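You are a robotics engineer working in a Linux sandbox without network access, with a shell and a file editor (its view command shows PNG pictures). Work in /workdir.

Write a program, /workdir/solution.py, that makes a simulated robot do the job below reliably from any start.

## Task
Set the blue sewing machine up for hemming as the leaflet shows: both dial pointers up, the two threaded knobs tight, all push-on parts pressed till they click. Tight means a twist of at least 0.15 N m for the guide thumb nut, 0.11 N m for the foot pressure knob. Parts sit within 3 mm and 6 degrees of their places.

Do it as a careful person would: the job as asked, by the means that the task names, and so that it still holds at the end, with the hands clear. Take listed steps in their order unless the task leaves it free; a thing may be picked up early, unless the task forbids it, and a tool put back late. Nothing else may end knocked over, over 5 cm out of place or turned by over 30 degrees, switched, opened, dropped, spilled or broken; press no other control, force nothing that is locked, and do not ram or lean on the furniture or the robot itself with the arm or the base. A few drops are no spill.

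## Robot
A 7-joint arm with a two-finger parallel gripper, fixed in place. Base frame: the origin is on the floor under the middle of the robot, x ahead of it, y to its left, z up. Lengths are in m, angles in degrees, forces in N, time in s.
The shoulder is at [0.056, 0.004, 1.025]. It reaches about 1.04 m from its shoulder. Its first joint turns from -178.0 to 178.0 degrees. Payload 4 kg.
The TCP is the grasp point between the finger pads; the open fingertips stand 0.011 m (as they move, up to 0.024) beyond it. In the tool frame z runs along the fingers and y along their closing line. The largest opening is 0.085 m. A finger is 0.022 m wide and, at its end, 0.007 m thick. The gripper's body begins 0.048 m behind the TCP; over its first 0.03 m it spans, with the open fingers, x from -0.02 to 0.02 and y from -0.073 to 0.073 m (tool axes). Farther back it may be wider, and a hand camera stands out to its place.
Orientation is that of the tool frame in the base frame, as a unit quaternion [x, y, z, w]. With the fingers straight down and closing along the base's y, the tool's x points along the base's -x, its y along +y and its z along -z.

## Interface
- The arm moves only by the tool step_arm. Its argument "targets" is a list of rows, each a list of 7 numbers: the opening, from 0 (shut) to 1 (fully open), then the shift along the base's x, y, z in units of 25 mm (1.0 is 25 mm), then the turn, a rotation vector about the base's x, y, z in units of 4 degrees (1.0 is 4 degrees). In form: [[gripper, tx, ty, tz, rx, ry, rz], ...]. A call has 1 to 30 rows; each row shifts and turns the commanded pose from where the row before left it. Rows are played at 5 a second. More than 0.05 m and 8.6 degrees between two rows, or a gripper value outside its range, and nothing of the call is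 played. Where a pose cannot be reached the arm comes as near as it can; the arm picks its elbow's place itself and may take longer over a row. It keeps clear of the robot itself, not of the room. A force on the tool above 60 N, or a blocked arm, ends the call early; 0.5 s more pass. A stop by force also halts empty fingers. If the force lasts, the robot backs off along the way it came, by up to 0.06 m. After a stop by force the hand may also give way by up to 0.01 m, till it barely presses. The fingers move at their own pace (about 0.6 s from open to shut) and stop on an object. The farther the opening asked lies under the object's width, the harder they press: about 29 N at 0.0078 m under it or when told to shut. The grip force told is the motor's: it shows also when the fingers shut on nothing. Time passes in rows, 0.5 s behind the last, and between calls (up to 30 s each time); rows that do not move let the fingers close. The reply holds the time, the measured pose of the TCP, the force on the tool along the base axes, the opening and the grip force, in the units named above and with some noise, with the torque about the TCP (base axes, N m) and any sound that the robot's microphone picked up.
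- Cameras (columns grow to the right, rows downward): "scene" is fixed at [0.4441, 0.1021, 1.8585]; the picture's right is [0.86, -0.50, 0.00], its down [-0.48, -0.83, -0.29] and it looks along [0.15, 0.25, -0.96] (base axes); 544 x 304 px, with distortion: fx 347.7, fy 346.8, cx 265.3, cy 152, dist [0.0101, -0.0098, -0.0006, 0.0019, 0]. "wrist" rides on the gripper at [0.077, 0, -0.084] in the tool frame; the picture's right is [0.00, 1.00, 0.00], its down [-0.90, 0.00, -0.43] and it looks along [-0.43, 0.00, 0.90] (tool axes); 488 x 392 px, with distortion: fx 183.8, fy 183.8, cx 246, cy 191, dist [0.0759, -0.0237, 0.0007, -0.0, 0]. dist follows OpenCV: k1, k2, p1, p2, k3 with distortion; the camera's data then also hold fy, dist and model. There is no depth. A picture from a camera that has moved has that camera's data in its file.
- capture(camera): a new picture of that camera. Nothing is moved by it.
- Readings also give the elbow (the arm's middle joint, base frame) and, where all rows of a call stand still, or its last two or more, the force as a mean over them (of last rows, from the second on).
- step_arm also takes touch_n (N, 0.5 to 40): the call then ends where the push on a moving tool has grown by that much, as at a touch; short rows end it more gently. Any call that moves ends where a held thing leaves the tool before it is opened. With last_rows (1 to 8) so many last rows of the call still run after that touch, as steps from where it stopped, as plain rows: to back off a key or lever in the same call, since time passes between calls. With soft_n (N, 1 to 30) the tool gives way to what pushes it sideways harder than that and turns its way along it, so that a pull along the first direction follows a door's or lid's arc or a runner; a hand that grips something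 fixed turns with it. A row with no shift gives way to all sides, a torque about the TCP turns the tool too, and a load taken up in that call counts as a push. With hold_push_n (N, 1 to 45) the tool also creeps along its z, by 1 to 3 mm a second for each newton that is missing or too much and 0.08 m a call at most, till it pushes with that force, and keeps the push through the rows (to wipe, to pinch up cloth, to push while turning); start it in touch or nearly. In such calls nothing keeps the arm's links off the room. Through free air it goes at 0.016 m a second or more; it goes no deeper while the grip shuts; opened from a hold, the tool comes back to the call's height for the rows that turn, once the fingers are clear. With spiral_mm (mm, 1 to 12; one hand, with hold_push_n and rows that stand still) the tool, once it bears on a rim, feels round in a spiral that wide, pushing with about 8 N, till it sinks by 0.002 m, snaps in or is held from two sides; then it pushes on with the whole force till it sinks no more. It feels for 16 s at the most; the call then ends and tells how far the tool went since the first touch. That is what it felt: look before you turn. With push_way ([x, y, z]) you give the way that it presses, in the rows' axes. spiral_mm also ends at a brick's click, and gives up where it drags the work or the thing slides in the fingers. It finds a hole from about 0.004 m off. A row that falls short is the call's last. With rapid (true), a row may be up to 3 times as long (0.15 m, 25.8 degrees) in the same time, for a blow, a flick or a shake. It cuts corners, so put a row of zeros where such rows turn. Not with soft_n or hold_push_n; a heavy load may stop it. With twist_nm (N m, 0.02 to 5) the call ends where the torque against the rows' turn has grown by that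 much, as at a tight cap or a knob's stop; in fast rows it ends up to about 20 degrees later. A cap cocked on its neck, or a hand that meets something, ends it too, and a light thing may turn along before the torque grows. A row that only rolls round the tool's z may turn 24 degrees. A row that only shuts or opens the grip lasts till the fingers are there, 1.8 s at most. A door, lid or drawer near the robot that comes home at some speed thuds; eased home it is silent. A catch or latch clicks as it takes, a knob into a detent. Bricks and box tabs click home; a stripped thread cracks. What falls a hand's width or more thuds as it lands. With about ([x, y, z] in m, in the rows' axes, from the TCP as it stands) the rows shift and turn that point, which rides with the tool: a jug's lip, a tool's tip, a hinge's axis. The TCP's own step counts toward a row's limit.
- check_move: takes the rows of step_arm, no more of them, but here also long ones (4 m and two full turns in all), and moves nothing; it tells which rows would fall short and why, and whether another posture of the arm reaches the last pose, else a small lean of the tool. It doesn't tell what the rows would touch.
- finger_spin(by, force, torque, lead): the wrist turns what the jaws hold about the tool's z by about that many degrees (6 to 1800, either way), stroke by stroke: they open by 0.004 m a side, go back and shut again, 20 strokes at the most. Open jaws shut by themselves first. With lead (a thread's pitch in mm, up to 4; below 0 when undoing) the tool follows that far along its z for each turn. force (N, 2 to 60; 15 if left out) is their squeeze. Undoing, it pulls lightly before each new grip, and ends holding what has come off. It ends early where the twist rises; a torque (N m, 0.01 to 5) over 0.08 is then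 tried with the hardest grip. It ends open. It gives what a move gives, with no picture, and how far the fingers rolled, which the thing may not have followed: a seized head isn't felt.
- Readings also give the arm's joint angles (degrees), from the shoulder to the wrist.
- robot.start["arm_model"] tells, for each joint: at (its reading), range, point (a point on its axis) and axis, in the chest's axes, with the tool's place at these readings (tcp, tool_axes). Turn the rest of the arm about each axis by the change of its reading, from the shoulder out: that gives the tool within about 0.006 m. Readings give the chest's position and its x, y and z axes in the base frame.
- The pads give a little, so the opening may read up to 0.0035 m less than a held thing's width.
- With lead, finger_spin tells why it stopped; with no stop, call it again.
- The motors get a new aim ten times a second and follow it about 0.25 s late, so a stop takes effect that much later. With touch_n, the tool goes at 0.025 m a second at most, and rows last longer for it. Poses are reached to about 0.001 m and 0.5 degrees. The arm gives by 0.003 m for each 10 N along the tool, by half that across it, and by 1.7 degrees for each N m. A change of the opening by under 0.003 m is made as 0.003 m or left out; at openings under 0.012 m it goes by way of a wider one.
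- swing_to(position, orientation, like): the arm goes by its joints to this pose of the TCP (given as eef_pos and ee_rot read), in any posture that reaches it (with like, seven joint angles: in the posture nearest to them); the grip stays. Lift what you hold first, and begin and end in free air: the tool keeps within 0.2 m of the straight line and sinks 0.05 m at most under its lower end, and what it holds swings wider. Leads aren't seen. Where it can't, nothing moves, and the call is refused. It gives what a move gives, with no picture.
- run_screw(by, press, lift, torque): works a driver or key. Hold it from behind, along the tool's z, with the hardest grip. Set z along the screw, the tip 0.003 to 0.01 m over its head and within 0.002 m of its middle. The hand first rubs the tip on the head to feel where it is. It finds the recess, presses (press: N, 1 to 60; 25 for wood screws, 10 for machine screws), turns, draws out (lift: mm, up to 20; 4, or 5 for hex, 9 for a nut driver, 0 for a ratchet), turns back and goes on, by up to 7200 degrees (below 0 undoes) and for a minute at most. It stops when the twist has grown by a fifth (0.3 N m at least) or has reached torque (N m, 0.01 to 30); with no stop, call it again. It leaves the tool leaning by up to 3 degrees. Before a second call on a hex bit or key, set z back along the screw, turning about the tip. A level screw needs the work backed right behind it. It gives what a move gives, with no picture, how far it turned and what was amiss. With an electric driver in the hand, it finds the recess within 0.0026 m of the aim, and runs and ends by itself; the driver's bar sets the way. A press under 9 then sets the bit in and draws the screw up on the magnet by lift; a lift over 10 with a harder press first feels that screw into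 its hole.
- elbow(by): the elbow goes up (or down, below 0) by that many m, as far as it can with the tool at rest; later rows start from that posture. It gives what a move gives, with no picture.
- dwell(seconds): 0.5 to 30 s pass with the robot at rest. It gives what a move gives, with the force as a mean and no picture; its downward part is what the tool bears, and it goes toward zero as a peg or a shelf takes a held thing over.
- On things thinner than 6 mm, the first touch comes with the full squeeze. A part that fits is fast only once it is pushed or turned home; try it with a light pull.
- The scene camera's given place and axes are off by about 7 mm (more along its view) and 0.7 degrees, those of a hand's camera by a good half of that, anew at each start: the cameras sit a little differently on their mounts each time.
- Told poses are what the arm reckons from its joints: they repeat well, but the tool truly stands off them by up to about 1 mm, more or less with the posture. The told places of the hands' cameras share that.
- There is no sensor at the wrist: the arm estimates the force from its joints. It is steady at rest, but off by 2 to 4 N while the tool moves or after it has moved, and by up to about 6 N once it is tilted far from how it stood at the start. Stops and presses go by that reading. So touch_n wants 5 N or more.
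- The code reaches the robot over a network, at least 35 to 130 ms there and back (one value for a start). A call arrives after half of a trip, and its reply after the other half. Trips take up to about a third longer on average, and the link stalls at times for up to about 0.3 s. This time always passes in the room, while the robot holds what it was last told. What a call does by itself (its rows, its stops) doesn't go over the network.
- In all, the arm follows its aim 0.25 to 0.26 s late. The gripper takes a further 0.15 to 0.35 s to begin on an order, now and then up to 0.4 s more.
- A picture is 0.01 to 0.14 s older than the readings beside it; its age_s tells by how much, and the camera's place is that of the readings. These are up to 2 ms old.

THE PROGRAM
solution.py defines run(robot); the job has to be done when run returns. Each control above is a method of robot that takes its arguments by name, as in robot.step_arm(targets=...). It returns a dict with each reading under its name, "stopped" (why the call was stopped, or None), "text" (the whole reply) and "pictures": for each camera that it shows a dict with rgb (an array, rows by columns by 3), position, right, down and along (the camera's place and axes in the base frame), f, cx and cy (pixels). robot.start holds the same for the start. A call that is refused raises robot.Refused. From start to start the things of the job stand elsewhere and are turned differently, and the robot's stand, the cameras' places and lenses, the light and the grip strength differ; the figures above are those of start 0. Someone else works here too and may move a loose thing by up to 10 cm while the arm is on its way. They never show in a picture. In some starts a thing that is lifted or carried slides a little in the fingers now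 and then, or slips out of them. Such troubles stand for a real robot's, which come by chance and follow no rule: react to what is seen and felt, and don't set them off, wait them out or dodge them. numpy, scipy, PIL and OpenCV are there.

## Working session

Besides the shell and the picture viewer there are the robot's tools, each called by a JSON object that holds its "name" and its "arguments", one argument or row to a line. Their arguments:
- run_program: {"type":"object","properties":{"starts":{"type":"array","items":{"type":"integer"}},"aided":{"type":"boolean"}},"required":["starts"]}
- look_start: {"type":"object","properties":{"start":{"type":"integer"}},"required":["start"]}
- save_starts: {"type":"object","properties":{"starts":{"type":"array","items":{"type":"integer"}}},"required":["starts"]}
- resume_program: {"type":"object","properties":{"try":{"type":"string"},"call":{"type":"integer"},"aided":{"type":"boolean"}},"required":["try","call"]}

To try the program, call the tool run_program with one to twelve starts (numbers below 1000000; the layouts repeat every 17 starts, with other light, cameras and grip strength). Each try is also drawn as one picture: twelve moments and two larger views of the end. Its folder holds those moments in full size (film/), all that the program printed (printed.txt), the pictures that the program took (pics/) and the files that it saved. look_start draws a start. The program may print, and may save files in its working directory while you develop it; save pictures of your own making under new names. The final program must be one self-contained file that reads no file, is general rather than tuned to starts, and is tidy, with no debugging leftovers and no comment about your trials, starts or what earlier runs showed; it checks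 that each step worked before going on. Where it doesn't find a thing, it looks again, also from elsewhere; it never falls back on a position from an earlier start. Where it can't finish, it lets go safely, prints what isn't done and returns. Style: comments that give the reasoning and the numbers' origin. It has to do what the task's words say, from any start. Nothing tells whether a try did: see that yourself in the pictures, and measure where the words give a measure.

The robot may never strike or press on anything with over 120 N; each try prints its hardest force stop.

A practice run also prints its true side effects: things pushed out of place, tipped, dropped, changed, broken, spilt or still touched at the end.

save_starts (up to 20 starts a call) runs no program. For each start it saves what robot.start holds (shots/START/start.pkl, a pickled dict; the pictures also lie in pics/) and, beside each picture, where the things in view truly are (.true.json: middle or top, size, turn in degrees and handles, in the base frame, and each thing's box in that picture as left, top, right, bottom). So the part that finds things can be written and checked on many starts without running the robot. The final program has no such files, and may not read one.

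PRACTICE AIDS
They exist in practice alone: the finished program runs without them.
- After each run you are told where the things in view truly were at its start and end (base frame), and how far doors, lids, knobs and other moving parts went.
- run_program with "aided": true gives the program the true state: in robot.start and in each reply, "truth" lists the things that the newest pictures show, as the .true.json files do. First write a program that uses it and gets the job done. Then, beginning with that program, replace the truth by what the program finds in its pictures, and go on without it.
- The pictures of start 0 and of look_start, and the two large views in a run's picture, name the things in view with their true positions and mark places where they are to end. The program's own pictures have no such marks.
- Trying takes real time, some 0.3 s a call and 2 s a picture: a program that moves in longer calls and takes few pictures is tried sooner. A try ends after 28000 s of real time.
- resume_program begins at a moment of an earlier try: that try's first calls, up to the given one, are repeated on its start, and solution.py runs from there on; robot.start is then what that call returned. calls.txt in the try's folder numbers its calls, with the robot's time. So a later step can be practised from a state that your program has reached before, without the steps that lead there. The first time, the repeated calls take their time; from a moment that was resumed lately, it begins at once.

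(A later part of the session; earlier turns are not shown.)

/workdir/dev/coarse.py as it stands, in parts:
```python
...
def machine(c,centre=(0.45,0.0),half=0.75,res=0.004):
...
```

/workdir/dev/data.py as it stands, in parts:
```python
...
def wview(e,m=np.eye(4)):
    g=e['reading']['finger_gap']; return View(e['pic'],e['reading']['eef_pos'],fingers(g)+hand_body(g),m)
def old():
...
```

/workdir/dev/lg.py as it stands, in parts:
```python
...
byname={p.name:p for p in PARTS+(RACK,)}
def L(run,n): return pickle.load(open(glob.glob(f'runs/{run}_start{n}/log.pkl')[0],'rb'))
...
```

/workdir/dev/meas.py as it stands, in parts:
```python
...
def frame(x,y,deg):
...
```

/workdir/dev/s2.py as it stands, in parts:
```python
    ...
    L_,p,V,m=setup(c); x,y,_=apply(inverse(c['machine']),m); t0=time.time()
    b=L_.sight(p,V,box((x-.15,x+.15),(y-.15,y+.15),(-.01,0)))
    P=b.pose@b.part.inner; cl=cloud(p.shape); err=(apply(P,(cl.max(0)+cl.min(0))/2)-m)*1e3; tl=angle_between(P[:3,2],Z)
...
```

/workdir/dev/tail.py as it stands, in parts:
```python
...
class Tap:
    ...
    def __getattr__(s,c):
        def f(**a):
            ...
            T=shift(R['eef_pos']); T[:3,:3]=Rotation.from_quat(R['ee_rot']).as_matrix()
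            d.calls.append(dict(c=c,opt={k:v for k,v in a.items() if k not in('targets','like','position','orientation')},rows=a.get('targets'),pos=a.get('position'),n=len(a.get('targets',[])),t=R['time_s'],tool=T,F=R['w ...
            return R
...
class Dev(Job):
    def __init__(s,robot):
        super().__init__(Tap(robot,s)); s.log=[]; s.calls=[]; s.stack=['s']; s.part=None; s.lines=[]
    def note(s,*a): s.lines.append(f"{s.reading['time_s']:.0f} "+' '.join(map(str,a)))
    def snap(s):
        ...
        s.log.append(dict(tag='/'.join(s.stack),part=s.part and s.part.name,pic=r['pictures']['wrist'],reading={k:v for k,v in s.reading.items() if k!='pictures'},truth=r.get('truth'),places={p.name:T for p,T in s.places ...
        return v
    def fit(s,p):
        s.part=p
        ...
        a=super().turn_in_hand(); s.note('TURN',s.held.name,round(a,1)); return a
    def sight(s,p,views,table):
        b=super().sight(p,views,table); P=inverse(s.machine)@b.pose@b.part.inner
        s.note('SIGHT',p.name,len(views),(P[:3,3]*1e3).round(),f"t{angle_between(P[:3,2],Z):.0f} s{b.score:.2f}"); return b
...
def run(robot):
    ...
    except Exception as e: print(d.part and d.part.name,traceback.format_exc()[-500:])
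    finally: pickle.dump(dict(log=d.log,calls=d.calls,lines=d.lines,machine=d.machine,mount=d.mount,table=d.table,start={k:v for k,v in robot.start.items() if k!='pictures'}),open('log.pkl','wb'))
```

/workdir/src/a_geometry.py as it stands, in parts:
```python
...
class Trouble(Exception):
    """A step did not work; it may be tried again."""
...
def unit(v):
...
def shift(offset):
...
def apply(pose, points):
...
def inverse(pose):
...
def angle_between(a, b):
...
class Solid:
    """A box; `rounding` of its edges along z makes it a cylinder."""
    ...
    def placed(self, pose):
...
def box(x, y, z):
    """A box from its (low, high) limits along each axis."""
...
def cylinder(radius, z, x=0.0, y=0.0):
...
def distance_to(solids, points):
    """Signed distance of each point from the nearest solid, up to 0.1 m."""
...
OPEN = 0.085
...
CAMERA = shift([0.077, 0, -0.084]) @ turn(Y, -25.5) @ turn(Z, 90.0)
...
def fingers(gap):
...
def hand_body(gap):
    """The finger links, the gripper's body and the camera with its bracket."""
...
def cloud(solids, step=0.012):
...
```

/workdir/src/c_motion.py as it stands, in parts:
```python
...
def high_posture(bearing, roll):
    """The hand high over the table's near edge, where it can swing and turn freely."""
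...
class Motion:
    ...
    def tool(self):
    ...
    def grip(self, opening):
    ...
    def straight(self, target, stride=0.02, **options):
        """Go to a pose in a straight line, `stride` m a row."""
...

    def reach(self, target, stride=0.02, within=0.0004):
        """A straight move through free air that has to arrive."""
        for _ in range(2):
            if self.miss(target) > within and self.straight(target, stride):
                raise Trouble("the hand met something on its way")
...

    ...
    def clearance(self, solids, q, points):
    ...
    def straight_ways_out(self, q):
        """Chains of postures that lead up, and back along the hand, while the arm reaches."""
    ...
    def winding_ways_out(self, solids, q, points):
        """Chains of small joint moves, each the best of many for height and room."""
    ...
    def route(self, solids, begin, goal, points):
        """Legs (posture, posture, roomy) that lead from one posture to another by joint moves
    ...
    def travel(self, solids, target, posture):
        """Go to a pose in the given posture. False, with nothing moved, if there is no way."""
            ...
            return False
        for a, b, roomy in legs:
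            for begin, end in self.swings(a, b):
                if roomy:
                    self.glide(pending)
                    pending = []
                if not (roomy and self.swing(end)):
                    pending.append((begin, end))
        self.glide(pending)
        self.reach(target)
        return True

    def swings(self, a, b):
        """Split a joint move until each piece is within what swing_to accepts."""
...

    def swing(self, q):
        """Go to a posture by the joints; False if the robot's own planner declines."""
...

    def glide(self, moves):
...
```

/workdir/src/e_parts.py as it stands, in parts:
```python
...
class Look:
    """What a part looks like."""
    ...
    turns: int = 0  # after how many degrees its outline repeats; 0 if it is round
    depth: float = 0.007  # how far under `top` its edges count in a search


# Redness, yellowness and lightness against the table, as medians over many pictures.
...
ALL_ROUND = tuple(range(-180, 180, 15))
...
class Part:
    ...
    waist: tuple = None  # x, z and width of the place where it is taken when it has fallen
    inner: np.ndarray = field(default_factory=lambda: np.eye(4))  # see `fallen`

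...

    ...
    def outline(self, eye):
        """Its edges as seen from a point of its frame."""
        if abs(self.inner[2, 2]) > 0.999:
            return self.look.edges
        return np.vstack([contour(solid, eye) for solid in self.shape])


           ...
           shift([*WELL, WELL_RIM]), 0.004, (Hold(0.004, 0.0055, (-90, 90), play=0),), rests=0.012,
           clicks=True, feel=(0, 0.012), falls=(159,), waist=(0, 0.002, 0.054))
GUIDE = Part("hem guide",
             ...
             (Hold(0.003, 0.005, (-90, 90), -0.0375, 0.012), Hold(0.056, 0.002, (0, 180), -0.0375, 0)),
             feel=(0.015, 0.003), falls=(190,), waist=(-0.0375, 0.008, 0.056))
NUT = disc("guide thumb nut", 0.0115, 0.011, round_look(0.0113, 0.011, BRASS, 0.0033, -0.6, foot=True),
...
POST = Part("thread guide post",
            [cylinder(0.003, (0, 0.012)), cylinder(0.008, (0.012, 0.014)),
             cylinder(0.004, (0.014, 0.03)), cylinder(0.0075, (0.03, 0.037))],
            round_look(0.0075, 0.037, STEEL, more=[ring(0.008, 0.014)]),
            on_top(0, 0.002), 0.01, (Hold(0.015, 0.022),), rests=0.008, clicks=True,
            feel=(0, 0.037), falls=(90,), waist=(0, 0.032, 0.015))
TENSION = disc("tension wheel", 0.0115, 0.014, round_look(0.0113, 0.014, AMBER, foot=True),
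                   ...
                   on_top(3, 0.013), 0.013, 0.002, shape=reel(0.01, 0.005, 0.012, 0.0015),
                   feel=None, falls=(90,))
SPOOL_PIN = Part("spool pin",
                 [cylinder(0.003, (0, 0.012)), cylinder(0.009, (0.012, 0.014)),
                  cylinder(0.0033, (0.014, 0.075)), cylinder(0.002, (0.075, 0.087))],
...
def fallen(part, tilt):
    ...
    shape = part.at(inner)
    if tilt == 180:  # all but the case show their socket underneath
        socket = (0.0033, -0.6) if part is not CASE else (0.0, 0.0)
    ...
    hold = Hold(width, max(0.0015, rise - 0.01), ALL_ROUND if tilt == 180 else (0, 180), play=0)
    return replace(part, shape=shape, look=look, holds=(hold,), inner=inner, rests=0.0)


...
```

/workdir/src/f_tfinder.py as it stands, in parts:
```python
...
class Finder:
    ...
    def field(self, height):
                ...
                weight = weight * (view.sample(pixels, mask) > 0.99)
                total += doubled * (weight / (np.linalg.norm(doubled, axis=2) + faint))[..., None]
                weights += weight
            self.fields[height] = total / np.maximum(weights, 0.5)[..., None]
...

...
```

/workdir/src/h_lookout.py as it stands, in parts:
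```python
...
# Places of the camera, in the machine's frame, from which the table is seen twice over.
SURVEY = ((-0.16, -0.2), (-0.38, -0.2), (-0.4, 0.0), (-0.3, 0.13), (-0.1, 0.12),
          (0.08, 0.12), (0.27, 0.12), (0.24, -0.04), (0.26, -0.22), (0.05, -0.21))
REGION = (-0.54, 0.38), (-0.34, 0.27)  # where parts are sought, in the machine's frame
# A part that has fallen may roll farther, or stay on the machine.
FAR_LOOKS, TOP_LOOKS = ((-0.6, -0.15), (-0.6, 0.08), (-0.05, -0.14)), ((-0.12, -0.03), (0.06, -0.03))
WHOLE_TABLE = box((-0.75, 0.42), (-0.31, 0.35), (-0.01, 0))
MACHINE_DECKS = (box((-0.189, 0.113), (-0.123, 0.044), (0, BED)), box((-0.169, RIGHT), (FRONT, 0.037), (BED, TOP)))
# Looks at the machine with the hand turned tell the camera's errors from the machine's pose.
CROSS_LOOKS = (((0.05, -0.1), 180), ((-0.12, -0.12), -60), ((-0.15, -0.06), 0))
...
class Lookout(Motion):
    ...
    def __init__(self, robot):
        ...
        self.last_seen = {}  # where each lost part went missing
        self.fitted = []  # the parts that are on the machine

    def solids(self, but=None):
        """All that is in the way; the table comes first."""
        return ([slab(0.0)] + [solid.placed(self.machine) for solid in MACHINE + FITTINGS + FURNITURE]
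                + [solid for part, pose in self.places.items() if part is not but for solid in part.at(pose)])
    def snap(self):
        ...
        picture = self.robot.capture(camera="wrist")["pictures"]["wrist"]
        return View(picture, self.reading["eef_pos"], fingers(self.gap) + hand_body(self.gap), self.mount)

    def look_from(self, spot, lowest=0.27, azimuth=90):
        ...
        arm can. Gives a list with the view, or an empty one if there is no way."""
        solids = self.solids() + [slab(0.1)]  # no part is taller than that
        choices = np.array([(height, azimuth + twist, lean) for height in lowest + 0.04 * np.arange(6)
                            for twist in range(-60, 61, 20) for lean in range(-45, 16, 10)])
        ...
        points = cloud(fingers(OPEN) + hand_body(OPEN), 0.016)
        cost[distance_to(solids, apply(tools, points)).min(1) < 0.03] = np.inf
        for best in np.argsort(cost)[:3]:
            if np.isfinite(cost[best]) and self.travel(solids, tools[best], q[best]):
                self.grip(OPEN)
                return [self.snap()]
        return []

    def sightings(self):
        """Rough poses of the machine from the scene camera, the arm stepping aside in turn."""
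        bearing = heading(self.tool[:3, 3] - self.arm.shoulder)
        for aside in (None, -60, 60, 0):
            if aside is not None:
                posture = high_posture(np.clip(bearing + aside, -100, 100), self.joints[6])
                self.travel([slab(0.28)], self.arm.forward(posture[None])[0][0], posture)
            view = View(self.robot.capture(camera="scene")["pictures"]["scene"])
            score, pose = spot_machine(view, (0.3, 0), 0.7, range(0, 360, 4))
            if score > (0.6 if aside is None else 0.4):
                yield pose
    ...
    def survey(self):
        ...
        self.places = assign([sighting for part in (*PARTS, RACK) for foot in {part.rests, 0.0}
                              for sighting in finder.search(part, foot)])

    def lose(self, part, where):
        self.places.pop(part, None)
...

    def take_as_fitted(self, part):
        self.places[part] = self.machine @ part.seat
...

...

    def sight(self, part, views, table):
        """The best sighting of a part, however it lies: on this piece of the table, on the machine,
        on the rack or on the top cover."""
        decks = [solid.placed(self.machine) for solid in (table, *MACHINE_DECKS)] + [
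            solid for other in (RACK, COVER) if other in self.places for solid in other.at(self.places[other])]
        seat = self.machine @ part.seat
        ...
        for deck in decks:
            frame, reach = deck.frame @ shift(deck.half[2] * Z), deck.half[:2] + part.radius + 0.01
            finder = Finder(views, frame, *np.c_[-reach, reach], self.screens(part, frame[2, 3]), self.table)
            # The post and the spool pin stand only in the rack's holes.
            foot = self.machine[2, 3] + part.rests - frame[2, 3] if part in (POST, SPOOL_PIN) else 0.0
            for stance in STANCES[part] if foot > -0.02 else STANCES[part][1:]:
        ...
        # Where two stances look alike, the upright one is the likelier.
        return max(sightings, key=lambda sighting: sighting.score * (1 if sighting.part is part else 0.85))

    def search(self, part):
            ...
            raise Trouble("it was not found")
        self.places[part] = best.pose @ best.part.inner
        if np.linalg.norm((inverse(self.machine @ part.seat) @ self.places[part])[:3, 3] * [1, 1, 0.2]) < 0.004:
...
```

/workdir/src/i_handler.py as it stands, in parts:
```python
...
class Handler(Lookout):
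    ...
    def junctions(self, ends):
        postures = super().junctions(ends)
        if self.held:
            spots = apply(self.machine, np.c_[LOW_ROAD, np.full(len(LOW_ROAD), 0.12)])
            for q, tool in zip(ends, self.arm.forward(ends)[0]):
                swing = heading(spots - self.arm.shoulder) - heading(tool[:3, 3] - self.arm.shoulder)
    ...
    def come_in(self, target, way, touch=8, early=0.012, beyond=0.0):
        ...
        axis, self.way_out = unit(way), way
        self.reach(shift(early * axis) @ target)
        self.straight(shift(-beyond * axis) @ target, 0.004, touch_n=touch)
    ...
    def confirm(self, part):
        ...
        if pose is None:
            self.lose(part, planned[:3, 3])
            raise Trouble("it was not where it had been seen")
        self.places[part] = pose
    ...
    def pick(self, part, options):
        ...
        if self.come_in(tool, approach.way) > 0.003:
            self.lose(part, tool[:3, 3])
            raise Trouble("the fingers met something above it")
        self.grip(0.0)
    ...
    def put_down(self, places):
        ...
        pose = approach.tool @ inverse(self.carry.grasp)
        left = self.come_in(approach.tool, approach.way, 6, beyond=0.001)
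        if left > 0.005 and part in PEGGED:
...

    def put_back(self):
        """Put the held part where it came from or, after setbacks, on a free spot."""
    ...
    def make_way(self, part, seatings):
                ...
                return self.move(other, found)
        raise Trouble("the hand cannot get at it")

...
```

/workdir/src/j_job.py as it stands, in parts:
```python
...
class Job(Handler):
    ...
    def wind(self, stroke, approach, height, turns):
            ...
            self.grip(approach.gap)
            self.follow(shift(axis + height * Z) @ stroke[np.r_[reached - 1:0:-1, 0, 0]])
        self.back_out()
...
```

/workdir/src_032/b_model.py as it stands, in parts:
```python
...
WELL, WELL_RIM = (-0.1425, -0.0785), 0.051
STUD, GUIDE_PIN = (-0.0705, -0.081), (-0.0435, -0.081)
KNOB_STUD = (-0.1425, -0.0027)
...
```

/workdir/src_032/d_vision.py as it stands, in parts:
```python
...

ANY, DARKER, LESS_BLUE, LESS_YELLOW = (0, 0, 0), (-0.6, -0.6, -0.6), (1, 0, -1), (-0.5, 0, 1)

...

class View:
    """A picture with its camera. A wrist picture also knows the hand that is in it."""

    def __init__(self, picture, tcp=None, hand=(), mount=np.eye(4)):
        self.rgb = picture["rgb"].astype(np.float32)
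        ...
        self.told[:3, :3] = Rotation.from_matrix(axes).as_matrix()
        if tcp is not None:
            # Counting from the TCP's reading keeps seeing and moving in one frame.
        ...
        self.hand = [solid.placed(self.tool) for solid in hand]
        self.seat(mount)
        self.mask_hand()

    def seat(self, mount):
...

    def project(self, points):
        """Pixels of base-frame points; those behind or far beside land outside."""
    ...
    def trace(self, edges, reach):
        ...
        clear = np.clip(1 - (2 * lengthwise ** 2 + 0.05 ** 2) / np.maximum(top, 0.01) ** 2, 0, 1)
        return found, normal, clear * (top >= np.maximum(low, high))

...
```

View /workdir/v/a.png

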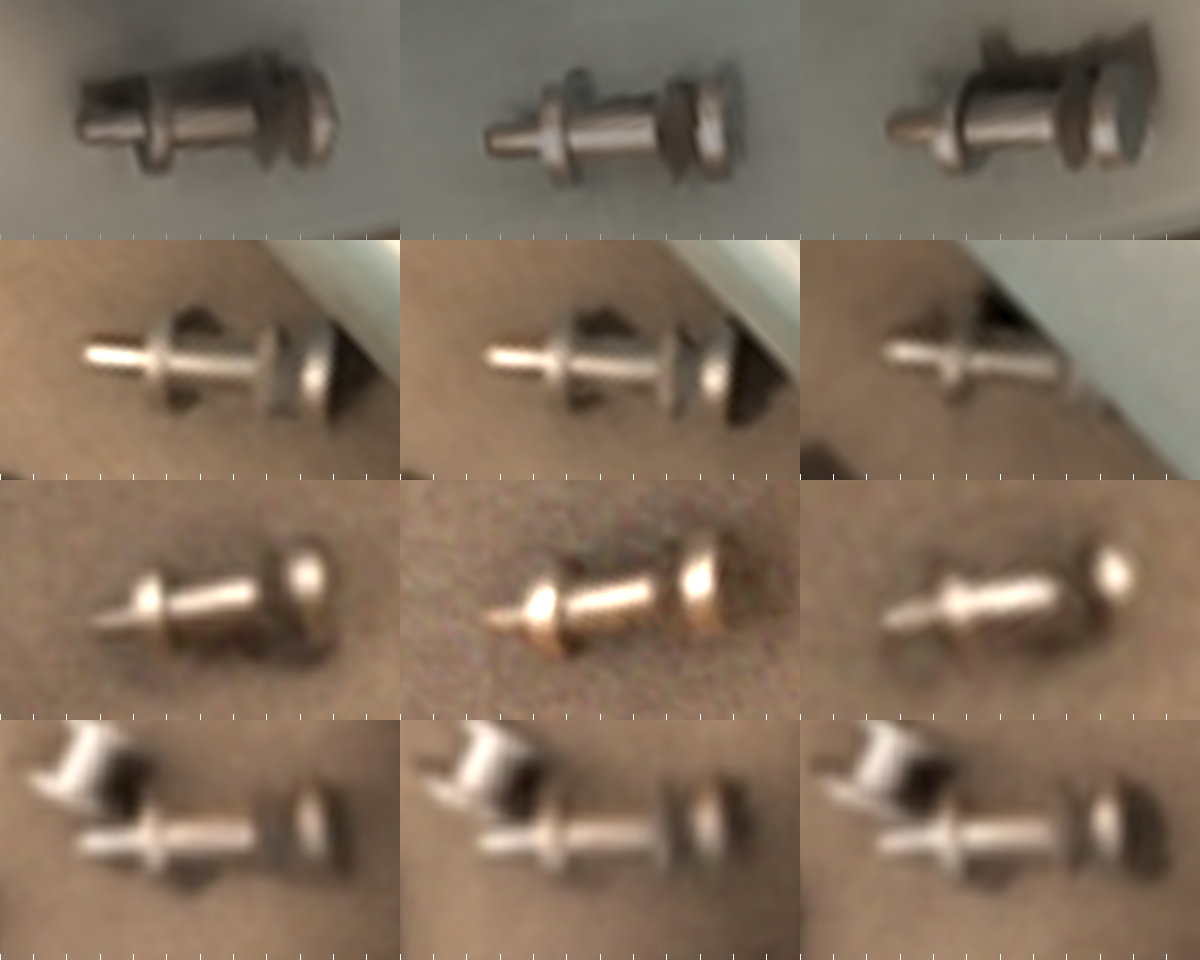

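```bash
cd /workdir && export OMP_NUM_THREADS=1 OPENBLAS_NUM_THREADS=1; cp -r src src_034
python3 - <<'E'
import re
def sub(f,a,b,n=1):
    s=open(f).read(); assert s.count(a)>=1,(f,a); open(f,'w').write(s.replace(a,b) if n==0 else s.replace(a,b,n))
sub('src/d_vision.py','''ANY, DARKER, LESS_BLUE, LESS_YELLOW = (0, 0, 0), (-0.6, -0.6, -0.6), (1, 0, -1), (-0.5, 0, 1)''','''ANY, DARKER, LIGHTER = (0, 0, 0), (-0.6, -0.6, -0.6), (0.6, 0.6, 0.6)
LESS_BLUE, LESS_YELLOW = (1, 0, -1), (-0.5, 0, 1)''')
sub('src/d_vision.py','''class View:''','''def silhouette(solids, eye):
    """Those edges of a thing that stand against its background, as seen from `eye`."""
    edges = np.vstack([contour(solid, eye) for solid in solids])
    sight = unit(edges[:, 0] - eye)
    aside = 0.0008 * unit(np.cross(edges[:, 1], sight))
    rays = edges[:, 0] + np.arange(-0.04, 0.04, 0.0015)[:, None, None] * sight
    one, other = (distance_to(solids, rays + offset).min(0) < 0.0002 for offset in (aside, -aside))
    return edges[one != other]


def glint(solid):
    """The bright band along the top of a shiny cylinder that lies along x."""
    (x, _, z), (radius, _, half) = solid.frame[:3, 3], solid.half
    return rectangle((x - half, x + half), (-0.55 * radius, 0.55 * radius), z + 0.9 * radius, LIGHTER, 0.0015)


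class View:''')
sub('src/e_parts.py','''    depth: float = 0.007  # how far under `top` its edges count in a search
''','''    depth: float = 0.007  # how far under `top` its edges count in a search
    bulky: bool = False  # its outline is a silhouette, which changes with the point of view
''')
sub('src/e_parts.py','''        if abs(self.inner[2, 2]) > 0.999:
            return self.look.edges
        return np.vstack([contour(solid, eye) for solid in self.shape])''','''        return silhouette(self.shape, eye) if self.look.bulky else self.look.edges''')
sub('src/e_parts.py','''    inner: np.ndarray''','''    shiny: tuple = ()  # the solids that glint when it lies; their rims are lost in reflections
    inner: np.ndarray''')
sub('src/e_parts.py','''            [cylinder(0.003, (0, 0.012)), cylinder(0.008, (0.012, 0.014)),
             cylinder(0.004, (0.014, 0.03)), cylinder(0.0075, (0.03, 0.037))],''','''            [cylinder(0.003, (0, 0.0103)), cylinder(0.008, (0.0103, 0.014)), cylinder(0.004, (0.014, 0.027)),
             cylinder(0.007, (0.027, 0.0335)), cylinder(0.0075, (0.0335, 0.0373))],''')
sub('src/e_parts.py','''falls=(90,), waist=(0, 0.032, 0.015))''','''falls=(90,), waist=(0, 0.032, 0.015), shiny=(0, 1, 2, 4))''')
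sub('src/e_parts.py','''                   feel=None, falls=(90,))''','''                   feel=None, falls=(90,), shiny=(0, 1, 2))''')
sub('src/e_parts.py','''[cylinder(0.003, (0, 0.012)), cylinder(0.009, (0.012, 0.014)),''','''[cylinder(0.003, (0, 0.0103)), cylinder(0.009, (0.0103, 0.014)),''')
sub('src/e_parts.py','falls=(159,)','falls=(159, 180)')
s=open('src/e_parts.py').read()
i=s.index('    if tilt == 180:  # all but'); j=s.index('    return replace(part, shape=shape')
s=s[:i]+'''    if tilt == 180 and part is not LID:  # all but the case show their socket underneath
        socket = (0.0033, -0.6) if part is not CASE else (0.0, 0.0)
        look = round_look(width / 2 - 0.0003, part.height, part.look.colour, *socket,
                          foot=part in (CASE, KNOB, TENSION))
    else:
        edges = np.vstack([glint(shape[k]) for k in part.shiny] or [silhouette(shape, 0.3 * Z)])
        # Points well inside it show its colour from wherever it is seen.
        core = cloud([Solid(solid.frame, solid.half / 2, solid.rounding / 2) for solid in shape], 0.005)
        look = Look(edges, edges[:, 0, 2].max(), core, part.look.colour, np.nan, 360, 1.0, not part.shiny)
    hold = Hold(width, max(0.0015, rise - 0.01), (0, 180) if look.turns else ALL_ROUND, play=0)
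'''+s[j:]
open('src/e_parts.py','w').write(s)
E
dev/build.sh dev/tail.py; python3 dev/s3.py 4 13 22 28 39 14 47 8 16 24 54 64 18 33 19 1
```

```text
4 thread guide post score 0.25 strange 2.5 share 0.30
13 thread guide post score 0.59 strange 0.6 share 0.61
22 thread guide post score 0.45 strange 0.8 share 0.47
28 thread guide post score 0.46 strange 0.5 share 0.47
39 thread guide post score 0.52 strange 1.0 share 0.55
14 bare steel bobbin score 0.41 strange 0.2 share 0.41
47 foot pressure knob score 0.60 strange 0.6 share 0.62
8 hemming thread spool score 0.75 strange 1.6 share 0.83
16 hemming thread spool score 0.32 strange 0.4 share 0.32
24 hemming thread spool score 0.61 strange 3.3 share 0.74
54 hemming thread spool score 0.74 strange 0.7 share 0.77
64 bobbin cover score 0.68 strange 0.6 share 0.71
18 bobbin cover score 0.56 strange 0.3 share 0.57
33 bobbin cover score 0.40 strange 0.6 share 0.42
19 hem guide score 0.52 strange 0.7 share 0.54
1 hem guide score 0.27 strange 3.0 share 0.32
```

View /workdir/v/a.png

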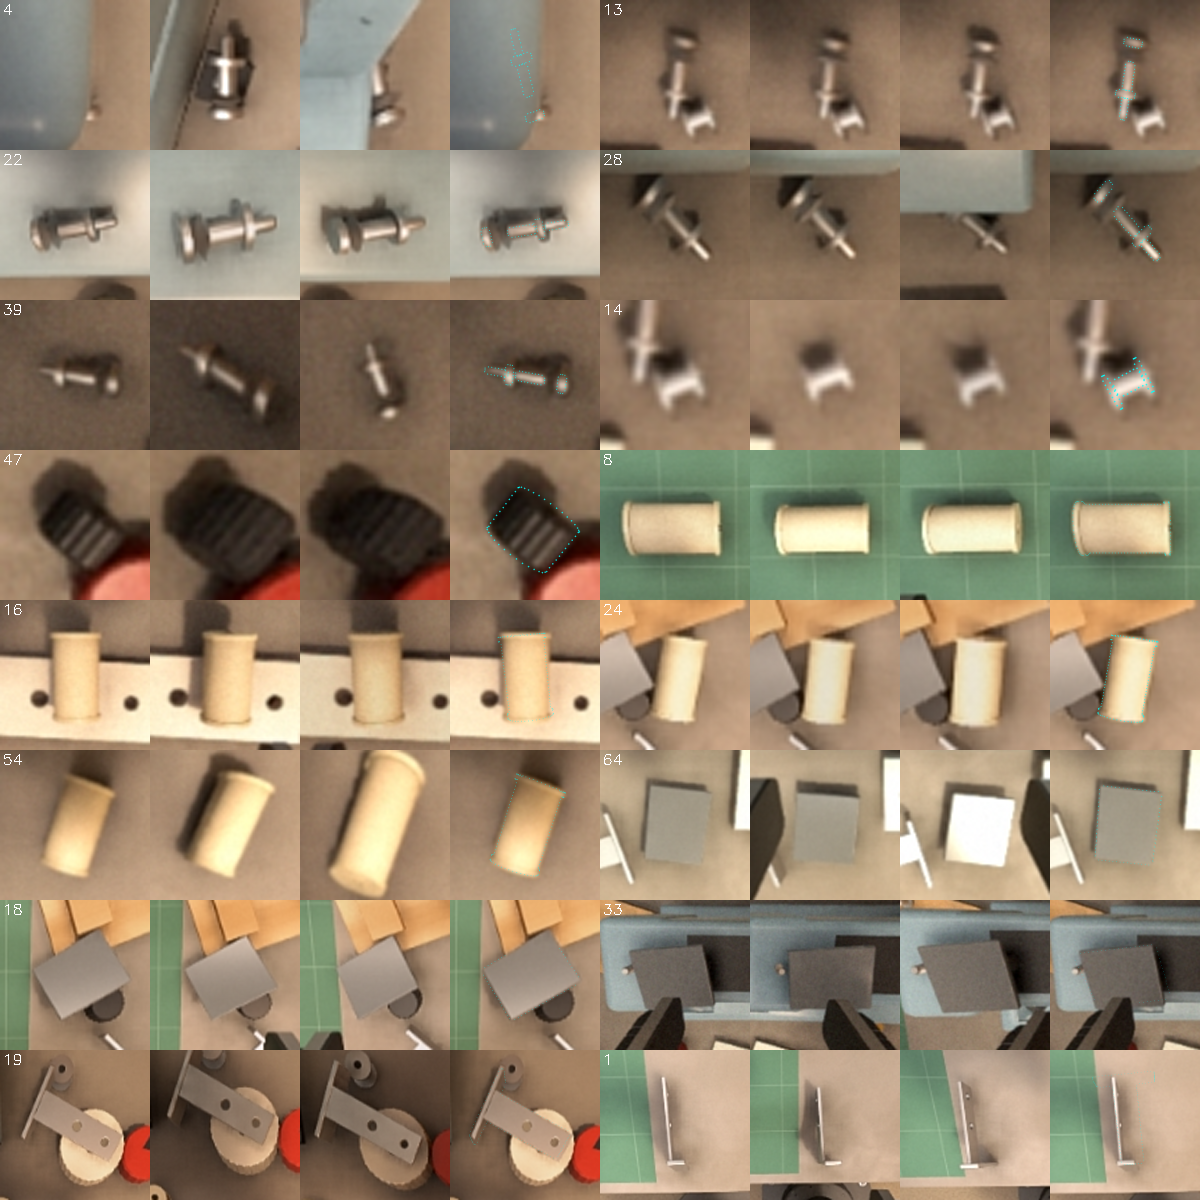

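```bash
cd /workdir && export OMP_NUM_THREADS=1 OPENBLAS_NUM_THREADS=1; cat > dev/r1.py <<'E'
from lg import *
d=L('034',44); c=d['calls'][-1]; e=d['log'][-1]
class R:
    start=d['start']
j=Job(R); j.machine=d['machine']; j.places={byname[k]:P for k,P in e['places'].items() if k!='hem guide'}
j.reading={'eef_pos':c['tool'][:3,3],'ee_rot':Rotation.from_matrix(c['tool'][:3,:3]).as_quat(),'joint angles':c['q'],'finger_gap':c['gap']}
print(c['q'],(c['tool'][:3,:3].T@d['machine'][:3,:3]).round(2))
pts=cloud(fingers(j.gap)+hand_body(j.gap),.014)
for S in (j.solids(),j.solids()+[slab(.1)]):
    print('room',j.clearance(S,c['q'][None],pts))
    for ch in list(j.straight_ways_out(c['q']))+list(j.winding_ways_out(S,c['q'],pts)): print(len(ch),(j.clearance(S,np.array(ch),pts)*1e3).round() if ch else '')
    g=high_posture(20,0); print(j.route(S,c['q'],g.astype(float),pts) is not None)
E
python3 dev/r1.py
```

```text
[ 36.4  41.5   1.   94.3  15.5  32.9 132.1] [[-0.68 -0.68 -0.26]
 [-0.71  0.71 -0.01]
 [ 0.19  0.18 -0.97]]
room [0.042]
7 [42. 42. 42. 42. 42. 42. 42.]
4 [42. 42. 42. 42.]
3 [42. 42. 42.]
3 [42. 42. 42.]
True
room [-0.05097913]
7 [-1. 42. 42. 42. 42. 42. 42.]
4 [-2. 42. 42. 42.]
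4 [-15.  20.  42.  42.]
4 [-3. 27. 42. 42.]
False
```

```bash
cd /workdir && export OMP_NUM_THREADS=1 OPENBLAS_NUM_THREADS=1; cat > dev/ed.py <<'E'
def sub(f,a,b):
    f='src/'+f if '/' not in f else f; s=open(f).read(); assert s.count(a)==1,(f,a,s.count(a)); open(f,'w').write(s.replace(a,b))
def cut(f,a,b,new):
    f='src/'+f if '/' not in f else f; s=open(f).read(); assert s.count(a)==1,(f,a,s.count(a)); i=s.index(a); j=s.index(b,i) if b else len(s); open(f,'w').write(s[:i]+new+s[j:])
E
python3 - <<'E'
import sys; sys.path.insert(0,'dev')
from ed import *
# motion
cut('c_motion.py','''        for a, b, roomy in legs:''','''        self.glide(pending)
        self.reach(target)''','''        for a, b, roomy in legs:
            # With a load, swing_to may go a way of its own; short swings keep it near the planned one.
            stops = np.linspace(a, b, int(np.abs(b - a).max() / 35) + 2)
            for begin, end in zip(stops, stops[1:]):
                if roomy:
                    self.glide(pending)
                    pending = []
                if not (roomy and self.swing(end)):
                    pending.append((begin, end))
''')
cut('c_motion.py','    def swings(self, a, b):','    def swing(self, q):','')
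sub('c_motion.py','''    def reach(self, target, stride=0.02, within=0.0004):''','''    def reach(self, target, within=0.0004, **options):''')
sub('c_motion.py','''self.straight(target, stride):''','''self.straight(target, **options):''')
# vision
sub('d_vision.py','''        self.seat(mount)
        self.mask_hand()
''','''        self.news = np.ones(self.rgb.shape[:2], np.float32)  # where edges count; see `compare`
        self.seat(mount)
        self.mask_hand()
''')
sub('d_vision.py','''    def project(self, points):''','''    def compare(self, earlier, anyway):
        """Let only those edges count that are new since an earlier picture from the same place,
        or that lie on the solids `anyway`. The arm comes back to within two pixels."""
        now, then = (np.log(cv2.GaussianBlur(view.rgb, (0, 0), 1.0) + 12) for view in (self, earlier))
        now, near = now - np.median(now - then), np.ones((5, 5))
        changed = np.maximum(now - cv2.dilate(then, near), cv2.erode(then, near) - now).max(2) > 0.07
        self.news = np.maximum(cv2.dilate(np.float32(changed), np.ones((7, 7))), 1 - self.uncovered(anyway, 4))

    def project(self, points):''')
sub('d_vision.py','''clear * (top >= np.maximum(low, high))''','''clear * (top >= np.maximum(low, high)) * self.sample(found, self.news)''')
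sub('f_tfinder.py','''                total += doubled * (weight / (np.linalg.norm(doubled, axis=2) + faint))[..., None]
''','''                doubled *= (view.sample(pixels, view.news) / (np.linalg.norm(doubled, axis=2) + faint))[..., None]
                total += doubled * weight[..., None]
''')
sub('e_parts.py','feel=(0.015, 0.003)','feel=(0.041, 0.003)')
sub('b_model.py','''STUD, GUIDE_PIN = (-0.0705, -0.081), (-0.0435, -0.081)''','''STUD = (-0.0705, -0.081)  # for the hem guide and its nut''')
# lookout
sub('h_lookout.py','''SURVEY = ((-0.16, -0.2), (-0.38, -0.2), (-0.4, 0.0), (-0.3, 0.13), (-0.1, 0.12),
          (0.08, 0.12), (0.27, 0.12), (0.24, -0.04), (0.26, -0.22), (0.05, -0.21))
REGION = (-0.54, 0.38), (-0.34, 0.27)  # where parts are sought, in the machine's frame
# A part that has fallen may roll farther, or stay on the machine.
FAR_LOOKS, TOP_LOOKS = ((-0.6, -0.15), (-0.6, 0.08), (-0.05, -0.14)), ((-0.12, -0.03), (0.06, -0.03))
''','''SURVEY = ((-0.16, -0.2), (-0.38, -0.2), (-0.58, -0.1), (-0.4, 0.0), (-0.3, 0.13), (-0.1, 0.12),
          (0.08, 0.12), (0.27, 0.12), (0.24, -0.04), (0.26, -0.22), (0.05, -0.21))
REGION = (-0.54, 0.38), (-0.34, 0.27)  # where parts are sought, in the machine's frame
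# A part that has fallen may roll farther, or stay on the machine.
''')
sub('h_lookout.py','''        self.fitted = []  # the parts that are on the machine
''','''        self.fitted = []  # the parts that are on the machine
        self.first_looks = []  # the survey's views, each with the arm's posture
        self.first_places = {}  # where the survey saw the parts
        self.doubts = []  # sightings that have led to nothing
''')
sub('h_lookout.py','''        solids = self.solids() + [slab(0.1)]  # no part is taller than that
''','''        # No part is taller than 0.1 m, and the look has to stay possible once all are fitted.
        solids = self.solids() + [slab(0.1)] * (not self.places)
        seats = [solid for part in PARTS for solid in part.at(self.machine @ part.seat)]
''')
sub('h_lookout.py','''cost[distance_to(solids, apply(tools, points))''','''cost[distance_to(solids + seats, apply(tools, points))''')
sub('h_lookout.py','''                self.grip(OPEN)
                return [self.snap()]
        return []
''','''                self.grip(OPEN)
                return [self.snap()]
        return []

    def look_again(self, part, earlier):
        """Repeat one of the survey's views, and mark what is new in it. Gives a list as above."""
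        if not self.travel(self.solids(), earlier.tool, earlier.posture):
            return []
        self.grip(OPEN)
        view = self.snap()
        if part in self.first_places:
            view.compare(earlier, part.at(self.first_places[part]))
        return [view]
''')
sub('h_lookout.py','''        self.first_looks = []  # the survey's views, each with the arm's posture
''','''        self.first_views = []  # those of the survey
''')
sub('h_lookout.py','''        return View(picture, self.reading["eef_pos"], fingers(self.gap) + hand_body(self.gap), self.mount)''','''        return View(picture, self.reading, self.mount)''')
sub('d_vision.py','''    """A picture with its camera. A wrist picture also knows the hand that is in it."""

    def __init__(self, picture, tcp=None, hand=(), mount=np.eye(4)):''','''    """A picture with its camera. From the arm's readings a wrist picture knows the hand in it."""

    def __init__(self, picture, reading=None, mount=np.eye(4)):''')
cut('d_vision.py','''        if tcp is not None:''','''        self.news =''','''        self.hand = []
        if reading:
            # Counting from the TCP's reading keeps seeing and moving in one frame.
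            self.tool = self.told @ inverse(CAMERA)
            self.tool[:3, 3] = reading["eef_pos"]
            self.told, self.posture = self.tool @ CAMERA, np.array(reading["joint angles"])
            gap = reading["finger_gap"]
            self.hand = [solid.placed(self.tool) for solid in fingers(gap) + hand_body(gap)]
''')
sub('h_lookout.py','''                              for sighting in finder.search(part, foot)])
''','''                              for sighting in finder.search(part, foot)])
        self.first_views, self.first_places = views, dict(self.places)
''')
sub('h_lookout.py','''    def take_as_fitted(self, part):''','''    def doubt(self, part):
        """The part may not be where or how it was seen: seek it anew, and trust that sighting less."""
        self.doubts.append(Sighting(*stance_of(part, self.places[part]), 0.0))
        self.lose(part, self.places[part][:3, 3])

    def trust(self, sighting):
        """A sighting's score, less for each time that the like of it has led to nothing."""
        stance, pose = sighting.part, sighting.pose
        return sighting.score * 0.6 ** sum(
            doubt.part is stance and np.linalg.norm(doubt.pose[:3, 3] - pose[:3, 3]) < 0.012
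            and (not stance.keyed or angle_between(doubt.pose[:3, 0], pose[:3, 0]) < 30) for doubt in self.doubts)

    def take_as_fitted(self, part):''')
cut('h_lookout.py','''        return max(sightings, key=lambda sighting: sighting.score * (1''','''        self.places[part] = best.pose''','''        return max(sightings, key=lambda sighting: self.trust(sighting) * (1 if sighting.part is part else 0.85))

    def search(self, part):
        """Seek a lost part among what has changed since the survey: first round where it went missing,
        then everywhere. If that leaves doubt, look at the likeliest place from three new sides."""
        where, views = self.last_seen.get(part, self.machine[:3, 3]), []
        best = Sighting(part, shift(where), 0.0)
        looks = sorted(self.first_views, key=lambda view: np.linalg.norm((view.eye - where)[:2]))
        for some, table in ((looks[:4], self.table_round(where, 0.16)), (looks[4:], WHOLE_TABLE)):
            views += [view for look in some for view in self.look_again(part, look)]
            best = self.sight(part, views, table) if views else best
            if self.trust(best) > 1.4 * CONVINCING:
                break
        else:
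            where = best.pose[:3, 3] if self.trust(best) > CONVINCING / 2 else where
            x, y, z = apply(inverse(self.machine), where)
            views = [view for offset in ((0, -0.06), (-0.07, 0.05), (0.07, 0.05))
                     for view in self.look_from(np.add((x, y), offset), 0.25 + 0.6 * min(z, TOP))]
            if views:
                best = max(best, self.sight(part, views, self.table_round(where, 0.03)), key=self.trust)
        if best.score < 0.8 * CONVINCING:
            self.doubts.append(best)
            raise Trouble("it was not found")
''')
sub('h_lookout.py','''    def sight(self, part, views, table):
        """The best sighting of a part, however it lies: on this piece of the table, on the machine,
        on the rack or on the top cover."""
        decks = [solid.placed(self.machine) for solid in (table, *MACHINE_DECKS)] + [
''','''    def sight(self, part, views, where, within):
        """The best sighting of a part near a place, however it lies: on the table, on the machine,
        on the rack or on the top cover."""
        decks = [solid.placed(self.machine) for solid in DECKS] + [
''')
sub('h_lookout.py','''            frame, reach = deck.frame @ shift(deck.half[2] * Z), deck.half[:2] + part.radius + 0.01
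            finder = Finder(views, frame, *np.c_[-reach, reach], self.screens(part, frame[2, 3]), self.table)
''','''            frame, edge = deck.frame @ shift(deck.half[2] * Z), deck.half[:2, None]
            limits = np.clip(apply(inverse(frame), where)[:2, None] + [-within, within], -edge, edge)
            if np.ptp(limits, axis=1).min() == 0:
                continue
            limits += np.array([-1, 1]) * (max(part.radius, part.height) + 0.01)
            finder = Finder(views, frame, *limits, self.screens(part, frame[2, 3]), self.table)
''')
sub('h_lookout.py','part in (POST, SPOOL_PIN) else','part in PEGGED else')
sub('h_lookout.py','''        for some, table in ((looks[:4], self.table_round(where, 0.16)), (looks[4:], WHOLE_TABLE)):''','''        for some, within in ((looks[:4], 0.16), (looks[4:], 2.0)):''')
sub('h_lookout.py','self.sight(part, views, table) if','self.sight(part, views, where, within) if')
sub('h_lookout.py','self.table_round(where, 0.03))','where, 0.03)')
cut('h_lookout.py','# A part that has fallen may roll','# Looks at the machine','''# A part that has fallen may roll farther over the table, or stay on the machine's bed or top.
DECKS = (box((-0.75, 0.42), (-0.31, 0.35), (-0.01, 0)), box((-0.189, 0.113), (-0.123, 0.044), (0, BED)),
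         box((-0.169, RIGHT), (FRONT, 0.037), (BED, TOP)))
''')
# handler
sub('i_handler.py','self.reach(shift(early * axis) @ target)','self.reach(shift(early * axis) @ target, touch_n=16)')
sub('i_handler.py','''            self.lose(part, planned[:3, 3])
''','''            self.doubt(part)
''')
sub('i_handler.py','''            self.lose(part, tool[:3, 3])
            raise Trouble("the fingers met''','''            self.doubt(part)
            raise Trouble("the fingers met''')
sub('i_handler.py','''            self.lose(part, tool[:3, 3])
            raise Trouble("the fingers did''','''            self.doubt(part)
            raise Trouble("the fingers did''')
cut('i_handler.py','''        left = self.come_in(approach.tool, approach.way, 6, beyond=0.001)''','''    def put_back''','''        left = self.come_in(approach.tool, approach.way, 6, 0.025, 0.001)
        if left > 0.005 and part in PEGGED:
            self.bear(Z, 8, 10, spiral_mm=4)  # its peg has missed the hole in the rack
        self.let_go(pose)
        frame = stance_of(part, pose)[1]
        # If it has slid in the fingers, or was not let go at rest, it has to be looked for.
        if (left > 0.005 or angle_between(frame[:3, 2], Z) > 1
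                or frame[2, 3] > self.machine[2, 3] + part.rests + 0.003):
            self.lose(part, frame[:3, 3])

''')
sub('i_handler.py','''        raise Trouble("the hand cannot get at it")''','''        self.doubt(part)
        raise Trouble("the hand cannot get at it")''')
sub('j_job.py','np.r_[reached - 1:0:-1, 0, 0]','np.r_[reached:0:-1, 0, 0]')
sub('j_job.py','''        if self.held:
            self.put_back()
''','''        part = self.held
        if part:
            self.put_back()
            if self.setbacks > 1 and part in self.places:
                self.doubt(part)  # it may be upside down
''')
sub('dev/data.py',"g=e['reading']['finger_gap']; return View(e['pic'],e['reading']['eef_pos'],fingers(g)+hand_body(g),m)","return View(e['pic'],e['reading'],m)")
sub('dev/s2.py','box((x-.15,x+.15),(y-.15,y+.15),(-.01,0))','m,.15')
sub('dev/tail.py','''    def sight(s,p,views,table):
        b=super().sight(p,views,table);''','''    def look_again(s,p,e):
        r=super().look_again(p,e)
        if r: s.log[-1]['earlier']=e.index
        return r
    def sight(s,p,views,where,within):
        b=super().sight(p,views,where,within); s.sights.append(dict(part=p.name,views=[v.index for v in views],where=where,within=within,P=b.pose@b.part.inner,score=b.score,t=s.reading['time_s'],truth=s.truth(p)));''')
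sub('dev/tail.py','''        return v
    def fit''','''        v.index=len(s.log)-1
        return v
    def truth(s,p):
        for e in s.log[::-1][:20]:
            if 'search' not in e['tag']: return None
            t=next((t for t in e['truth'] or [] if t['name']==p.name),None)
            if t: return t
    def fit''')
sub('dev/tail.py','s.lines=[]','s.lines=[]; s.sights=[]')
sub('dev/tail.py','lines=d.lines,','lines=d.lines,sights=d.sights,first={p.name:T for p,T in d.first_places.items()},')
sub('dev/tail.py',"pos=a.get('position'),","pos=a.get('position'),like=a.get('like'),")
E
dev/build.sh dev/tail.py; sed -n '/def sight/,/def spot_again/p' src/h_lookout.py; (python3 dev/s2.py 0 2 'post|steel|knob|thread sp' > v/s2a.txt &  python3 dev/s2.py 1 2 'post|steel|knob|thread sp' > v/s2b.txt; wait); sort -k2,2 -k1,1n v/s2a.txt v/s2b.txt
```

```text
    def sightings(self):
        """Rough poses of the machine from the scene camera, the arm stepping aside in turn."""
        bearing = heading(self.tool[:3, 3] - self.arm.shoulder)
        for aside in (None, -60, 60, 0):
            if aside is not None:
                posture = high_posture(np.clip(bearing + aside, -100, 100), self.joints[6])
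                self.travel([slab(0.28)], self.arm.forward(posture[None])[0][0], posture)
            view = View(self.robot.capture(camera="scene")["pictures"]["scene"])
            score, pose = spot_machine(view, (0.3, 0), 0.7, range(0, 360, 4))
            if score > (0.6 if aside is None else 0.4):
                yield pose

    def find_machine(self):
        """Find the machine and confirm it from close by. Gives that view."""
        self.grip(OPEN)
        for self.machine in self.sightings():
            for view in self.look_from((-0.03, -0.08), lowest=0.39):
                yaw = heading(self.machine[:3, 0])
                score, pose = spot_machine(view, self.machine[:2, 3], 0.06, yaw + np.arange(-9, 9.1, 1.5))
                if score > 0.35:
                    pose, mount, share = calibrate([view], pose, np.eye(4), (12, 8, 4, 2))
                    if share > 0.5:
                        self.machine, self.mount = pose, mount
                        return view
        raise Trouble("the sewing machine was not found")

    def survey(self):
        """Look the whole table over, and calibrate the camera with all these views."""
        views = [self.find_machine()]
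        for spot in SURVEY:
            views += self.look_from(spot)
        for spot, azimuth in CROSS_LOOKS:
            views += self.look_from(spot, azimuth=azimuth)
        self.machine, self.mount, _ = calibrate(views, self.machine, self.mount, (6, 3, 1.5, 1.5))
        for view in views:
            view.mask_hand()
        self.table = table_shades(views, self.machine)
        finder = Finder(views, self.machine, *REGION, [solid.placed(self.machine) for solid in MACHINE], self.table)
        self.places = assign([sighting for part in (*PARTS, RACK) for foot in {part.rests, 0.0}
                              for sighting in finder.search(part, foot)])
        self.first_views, self.first_places = views, dict(self.places)

    def lose(self, part, where):
        self.places.pop(part, None)
        self.last_seen[part] = where
        if part in self.fitted:
            self.fitted.remove(part)

    def doubt(self, part):
        """The part may not be where or how it was seen: seek it anew, and trust that sighting less."""
        self.doubts.append(Sighting(*stance_of(part, self.places[part]), 0.0))
        self.lose(part, self.places[part][:3, 3])

    def trust(self, sighting):
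        """A sighting's score, less for each time that the like of it has led to nothing."""
        stance, pose = sighting.part, sighting.pose
        return sighting.score * 0.6 ** sum(
            doubt.part is stance and np.linalg.norm(doubt.pose[:3, 3] - pose[:3, 3]) < 0.012
            and (not stance.keyed or angle_between(doubt.pose[:3, 0], pose[:3, 0]) < 30) for doubt in self.doubts)

    def take_as_fitted(self, part):
        self.places[part] = self.machine @ part.seat
        self.fitted.append(part)

    def screens(self, part, ground):
        """What may hide a part that lies at the height of `ground` from the camera."""
        solids = [solid.placed(self.machine) for solid in MACHINE] + [
            solid for other, pose in self.places.items() if other is not part for solid in other.at(pose)]
        return [solid for solid in solids if cloud([solid], 1.0)[:, 2].max() > ground + 0.003]

    def sight(self, part, views, where, within):
        """The best sighting of a part near a place, however it lies: on the table, on the machine,
        on the rack or on the top cover."""
        decks = [solid.placed(self.machine) for solid in DECKS] + [
            solid for other in (RACK, COVER) if other in self.places for solid in other.at(self.places[other])]
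        seat = self.machine @ part.seat
        sightings = [judge(part, seat, views, self.screens(part, seat[2, 3] + part.height), self.table)]
        for deck in decks:
            frame, edge = deck.frame @ shift(deck.half[2] * Z), deck.half[:2, None]
            limits = np.clip(apply(inverse(frame), where)[:2, None] + [-within, within], -edge, edge)
            if np.ptp(limits, axis=1).min() == 0:
                continue
            limits += np.array([-1, 1]) * (max(part.radius, part.height) + 0.01)
            finder = Finder(views, frame, *limits, self.screens(part, frame[2, 3]), self.table)
            # The post and the spool pin stand only in the rack's holes.
            foot = self.machine[2, 3] + part.rests - frame[2, 3] if part in PEGGED else 0.0
            for stance in STANCES[part] if foot > -0.02 else STANCES[part][1:]:
                sightings += [sighting for sighting in finder.search(stance, foot * (stance is part), 12)
                              if deck.distance(sighting.pose[:3, 3]) < 0.004 + abs(foot)]
        # Where two stances look alike, the upright one is the likelier.
        return max(sightings, key=lambda sighting: self.trust(sighting) * (1 if sighting.part is part else 0.85))

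    def search(self, part):
        """Seek a lost part among what has changed since the survey: first round where it went missing,
        then everywhere. If that leaves doubt, look at the likeliest place from three new sides."""
        where, views = self.last_seen.get(part, self.machine[:3, 3]), []
        best = Sighting(part, shift(where), 0.0)
        looks = sorted(self.first_views, key=lambda view: np.linalg.norm((view.eye - where)[:2]))
        for some, within in ((looks[:4], 0.16), (looks[4:], 2.0)):
            views += [view for look in some for view in self.look_again(part, look)]
            best = self.sight(part, views, where, within) if views else best
            if self.trust(best) > 1.4 * CONVINCING:
                break
        else:
            where = best.pose[:3, 3] if self.trust(best) > CONVINCING / 2 else where
            x, y, z = apply(inverse(self.machine), where)
            views = [view for offset in ((0, -0.06), (-0.07, 0.05), (0.07, 0.05))
                     for view in self.look_from(np.add((x, y), offset), 0.25 + 0.6 * min(z, TOP))]
            if views:
                best = max(best, self.sight(part, views, where, 0.03), key=self.trust)
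        if best.score < 0.8 * CONVINCING:
            self.doubts.append(best)
            raise Trouble("it was not found")
        self.places[part] = best.pose @ best.part.inner
        if np.linalg.norm((inverse(self.machine @ part.seat) @ self.places[part])[:3, 3] * [1, 1, 0.2]) < 0.004:
            self.take_as_fitted(part)

    def spot_again(self, part, view):
8 ead spool t90 z16 v3 -> t90 s0.74 [-1  0 -1]  7s
16 ead spool t91 z28 v3 -> t90 s0.53 [ 0  0 -1]  13s
24 ead spool t90 z16 v3 -> t90 s0.59 [ 0 -1 -1]  15s
44 ead spool t180 z28 v3 -> t0 s0.93 [0 0 0] BAD 5s
54 ead spool t90 z16 v3 -> t90 s0.69 [ 0  1 -2]  10s
55 ead spool t0 z28 v3 -> t0 s0.89 [ 0  0 -1]  9s
61 ead spool t90 z16 v3 -> t90 s0.66 [ 0 -1 -1]  7s
62 ead spool t180 z28 v3 -> t0 s0.94 [-1  0  0] BAD 6s
14 el bobbin t90 z10 v3 -> t0 s0.22 [-1  7 -4] BAD 3s
29 el bobbin t180 z6 v3 -> t0 s0.88 [2 1 0] BAD 1s
41 el bobbin t180 z6 v3 -> t0 s0.86 [1 0 0] BAD 1s
49 el bobbin t180 z6 v2 -> t0 s0.49 [ 0 -1  0] BAD 1s
3 sure knob t90 z13 v3 -> t90 s0.53 [ 47 128  54] BAD 6s
12 sure knob t90 z12 v3 -> t90 s0.45 [ 84 141  55] BAD 8s
47 sure knob t90 z12 v3 -> t90 s0.61 [-1 -1  0]  6s
4 uide post t89 z12 v3 -> t0 s0.23 [-120  -69   15] BAD 2s
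13 uide post t90 z8 v3 -> t90 s0.58 [1 0 0]  5s
22 uide post t90 z63 v3 -> t90 s0.41 [-1 -2  0]  4s
28 uide post t90 z8 v3 -> t90 s0.45 [1 0 0]  3s
39 uide post t90 z8 v3 -> t90 s0.51 [0 0 0]  3s
```

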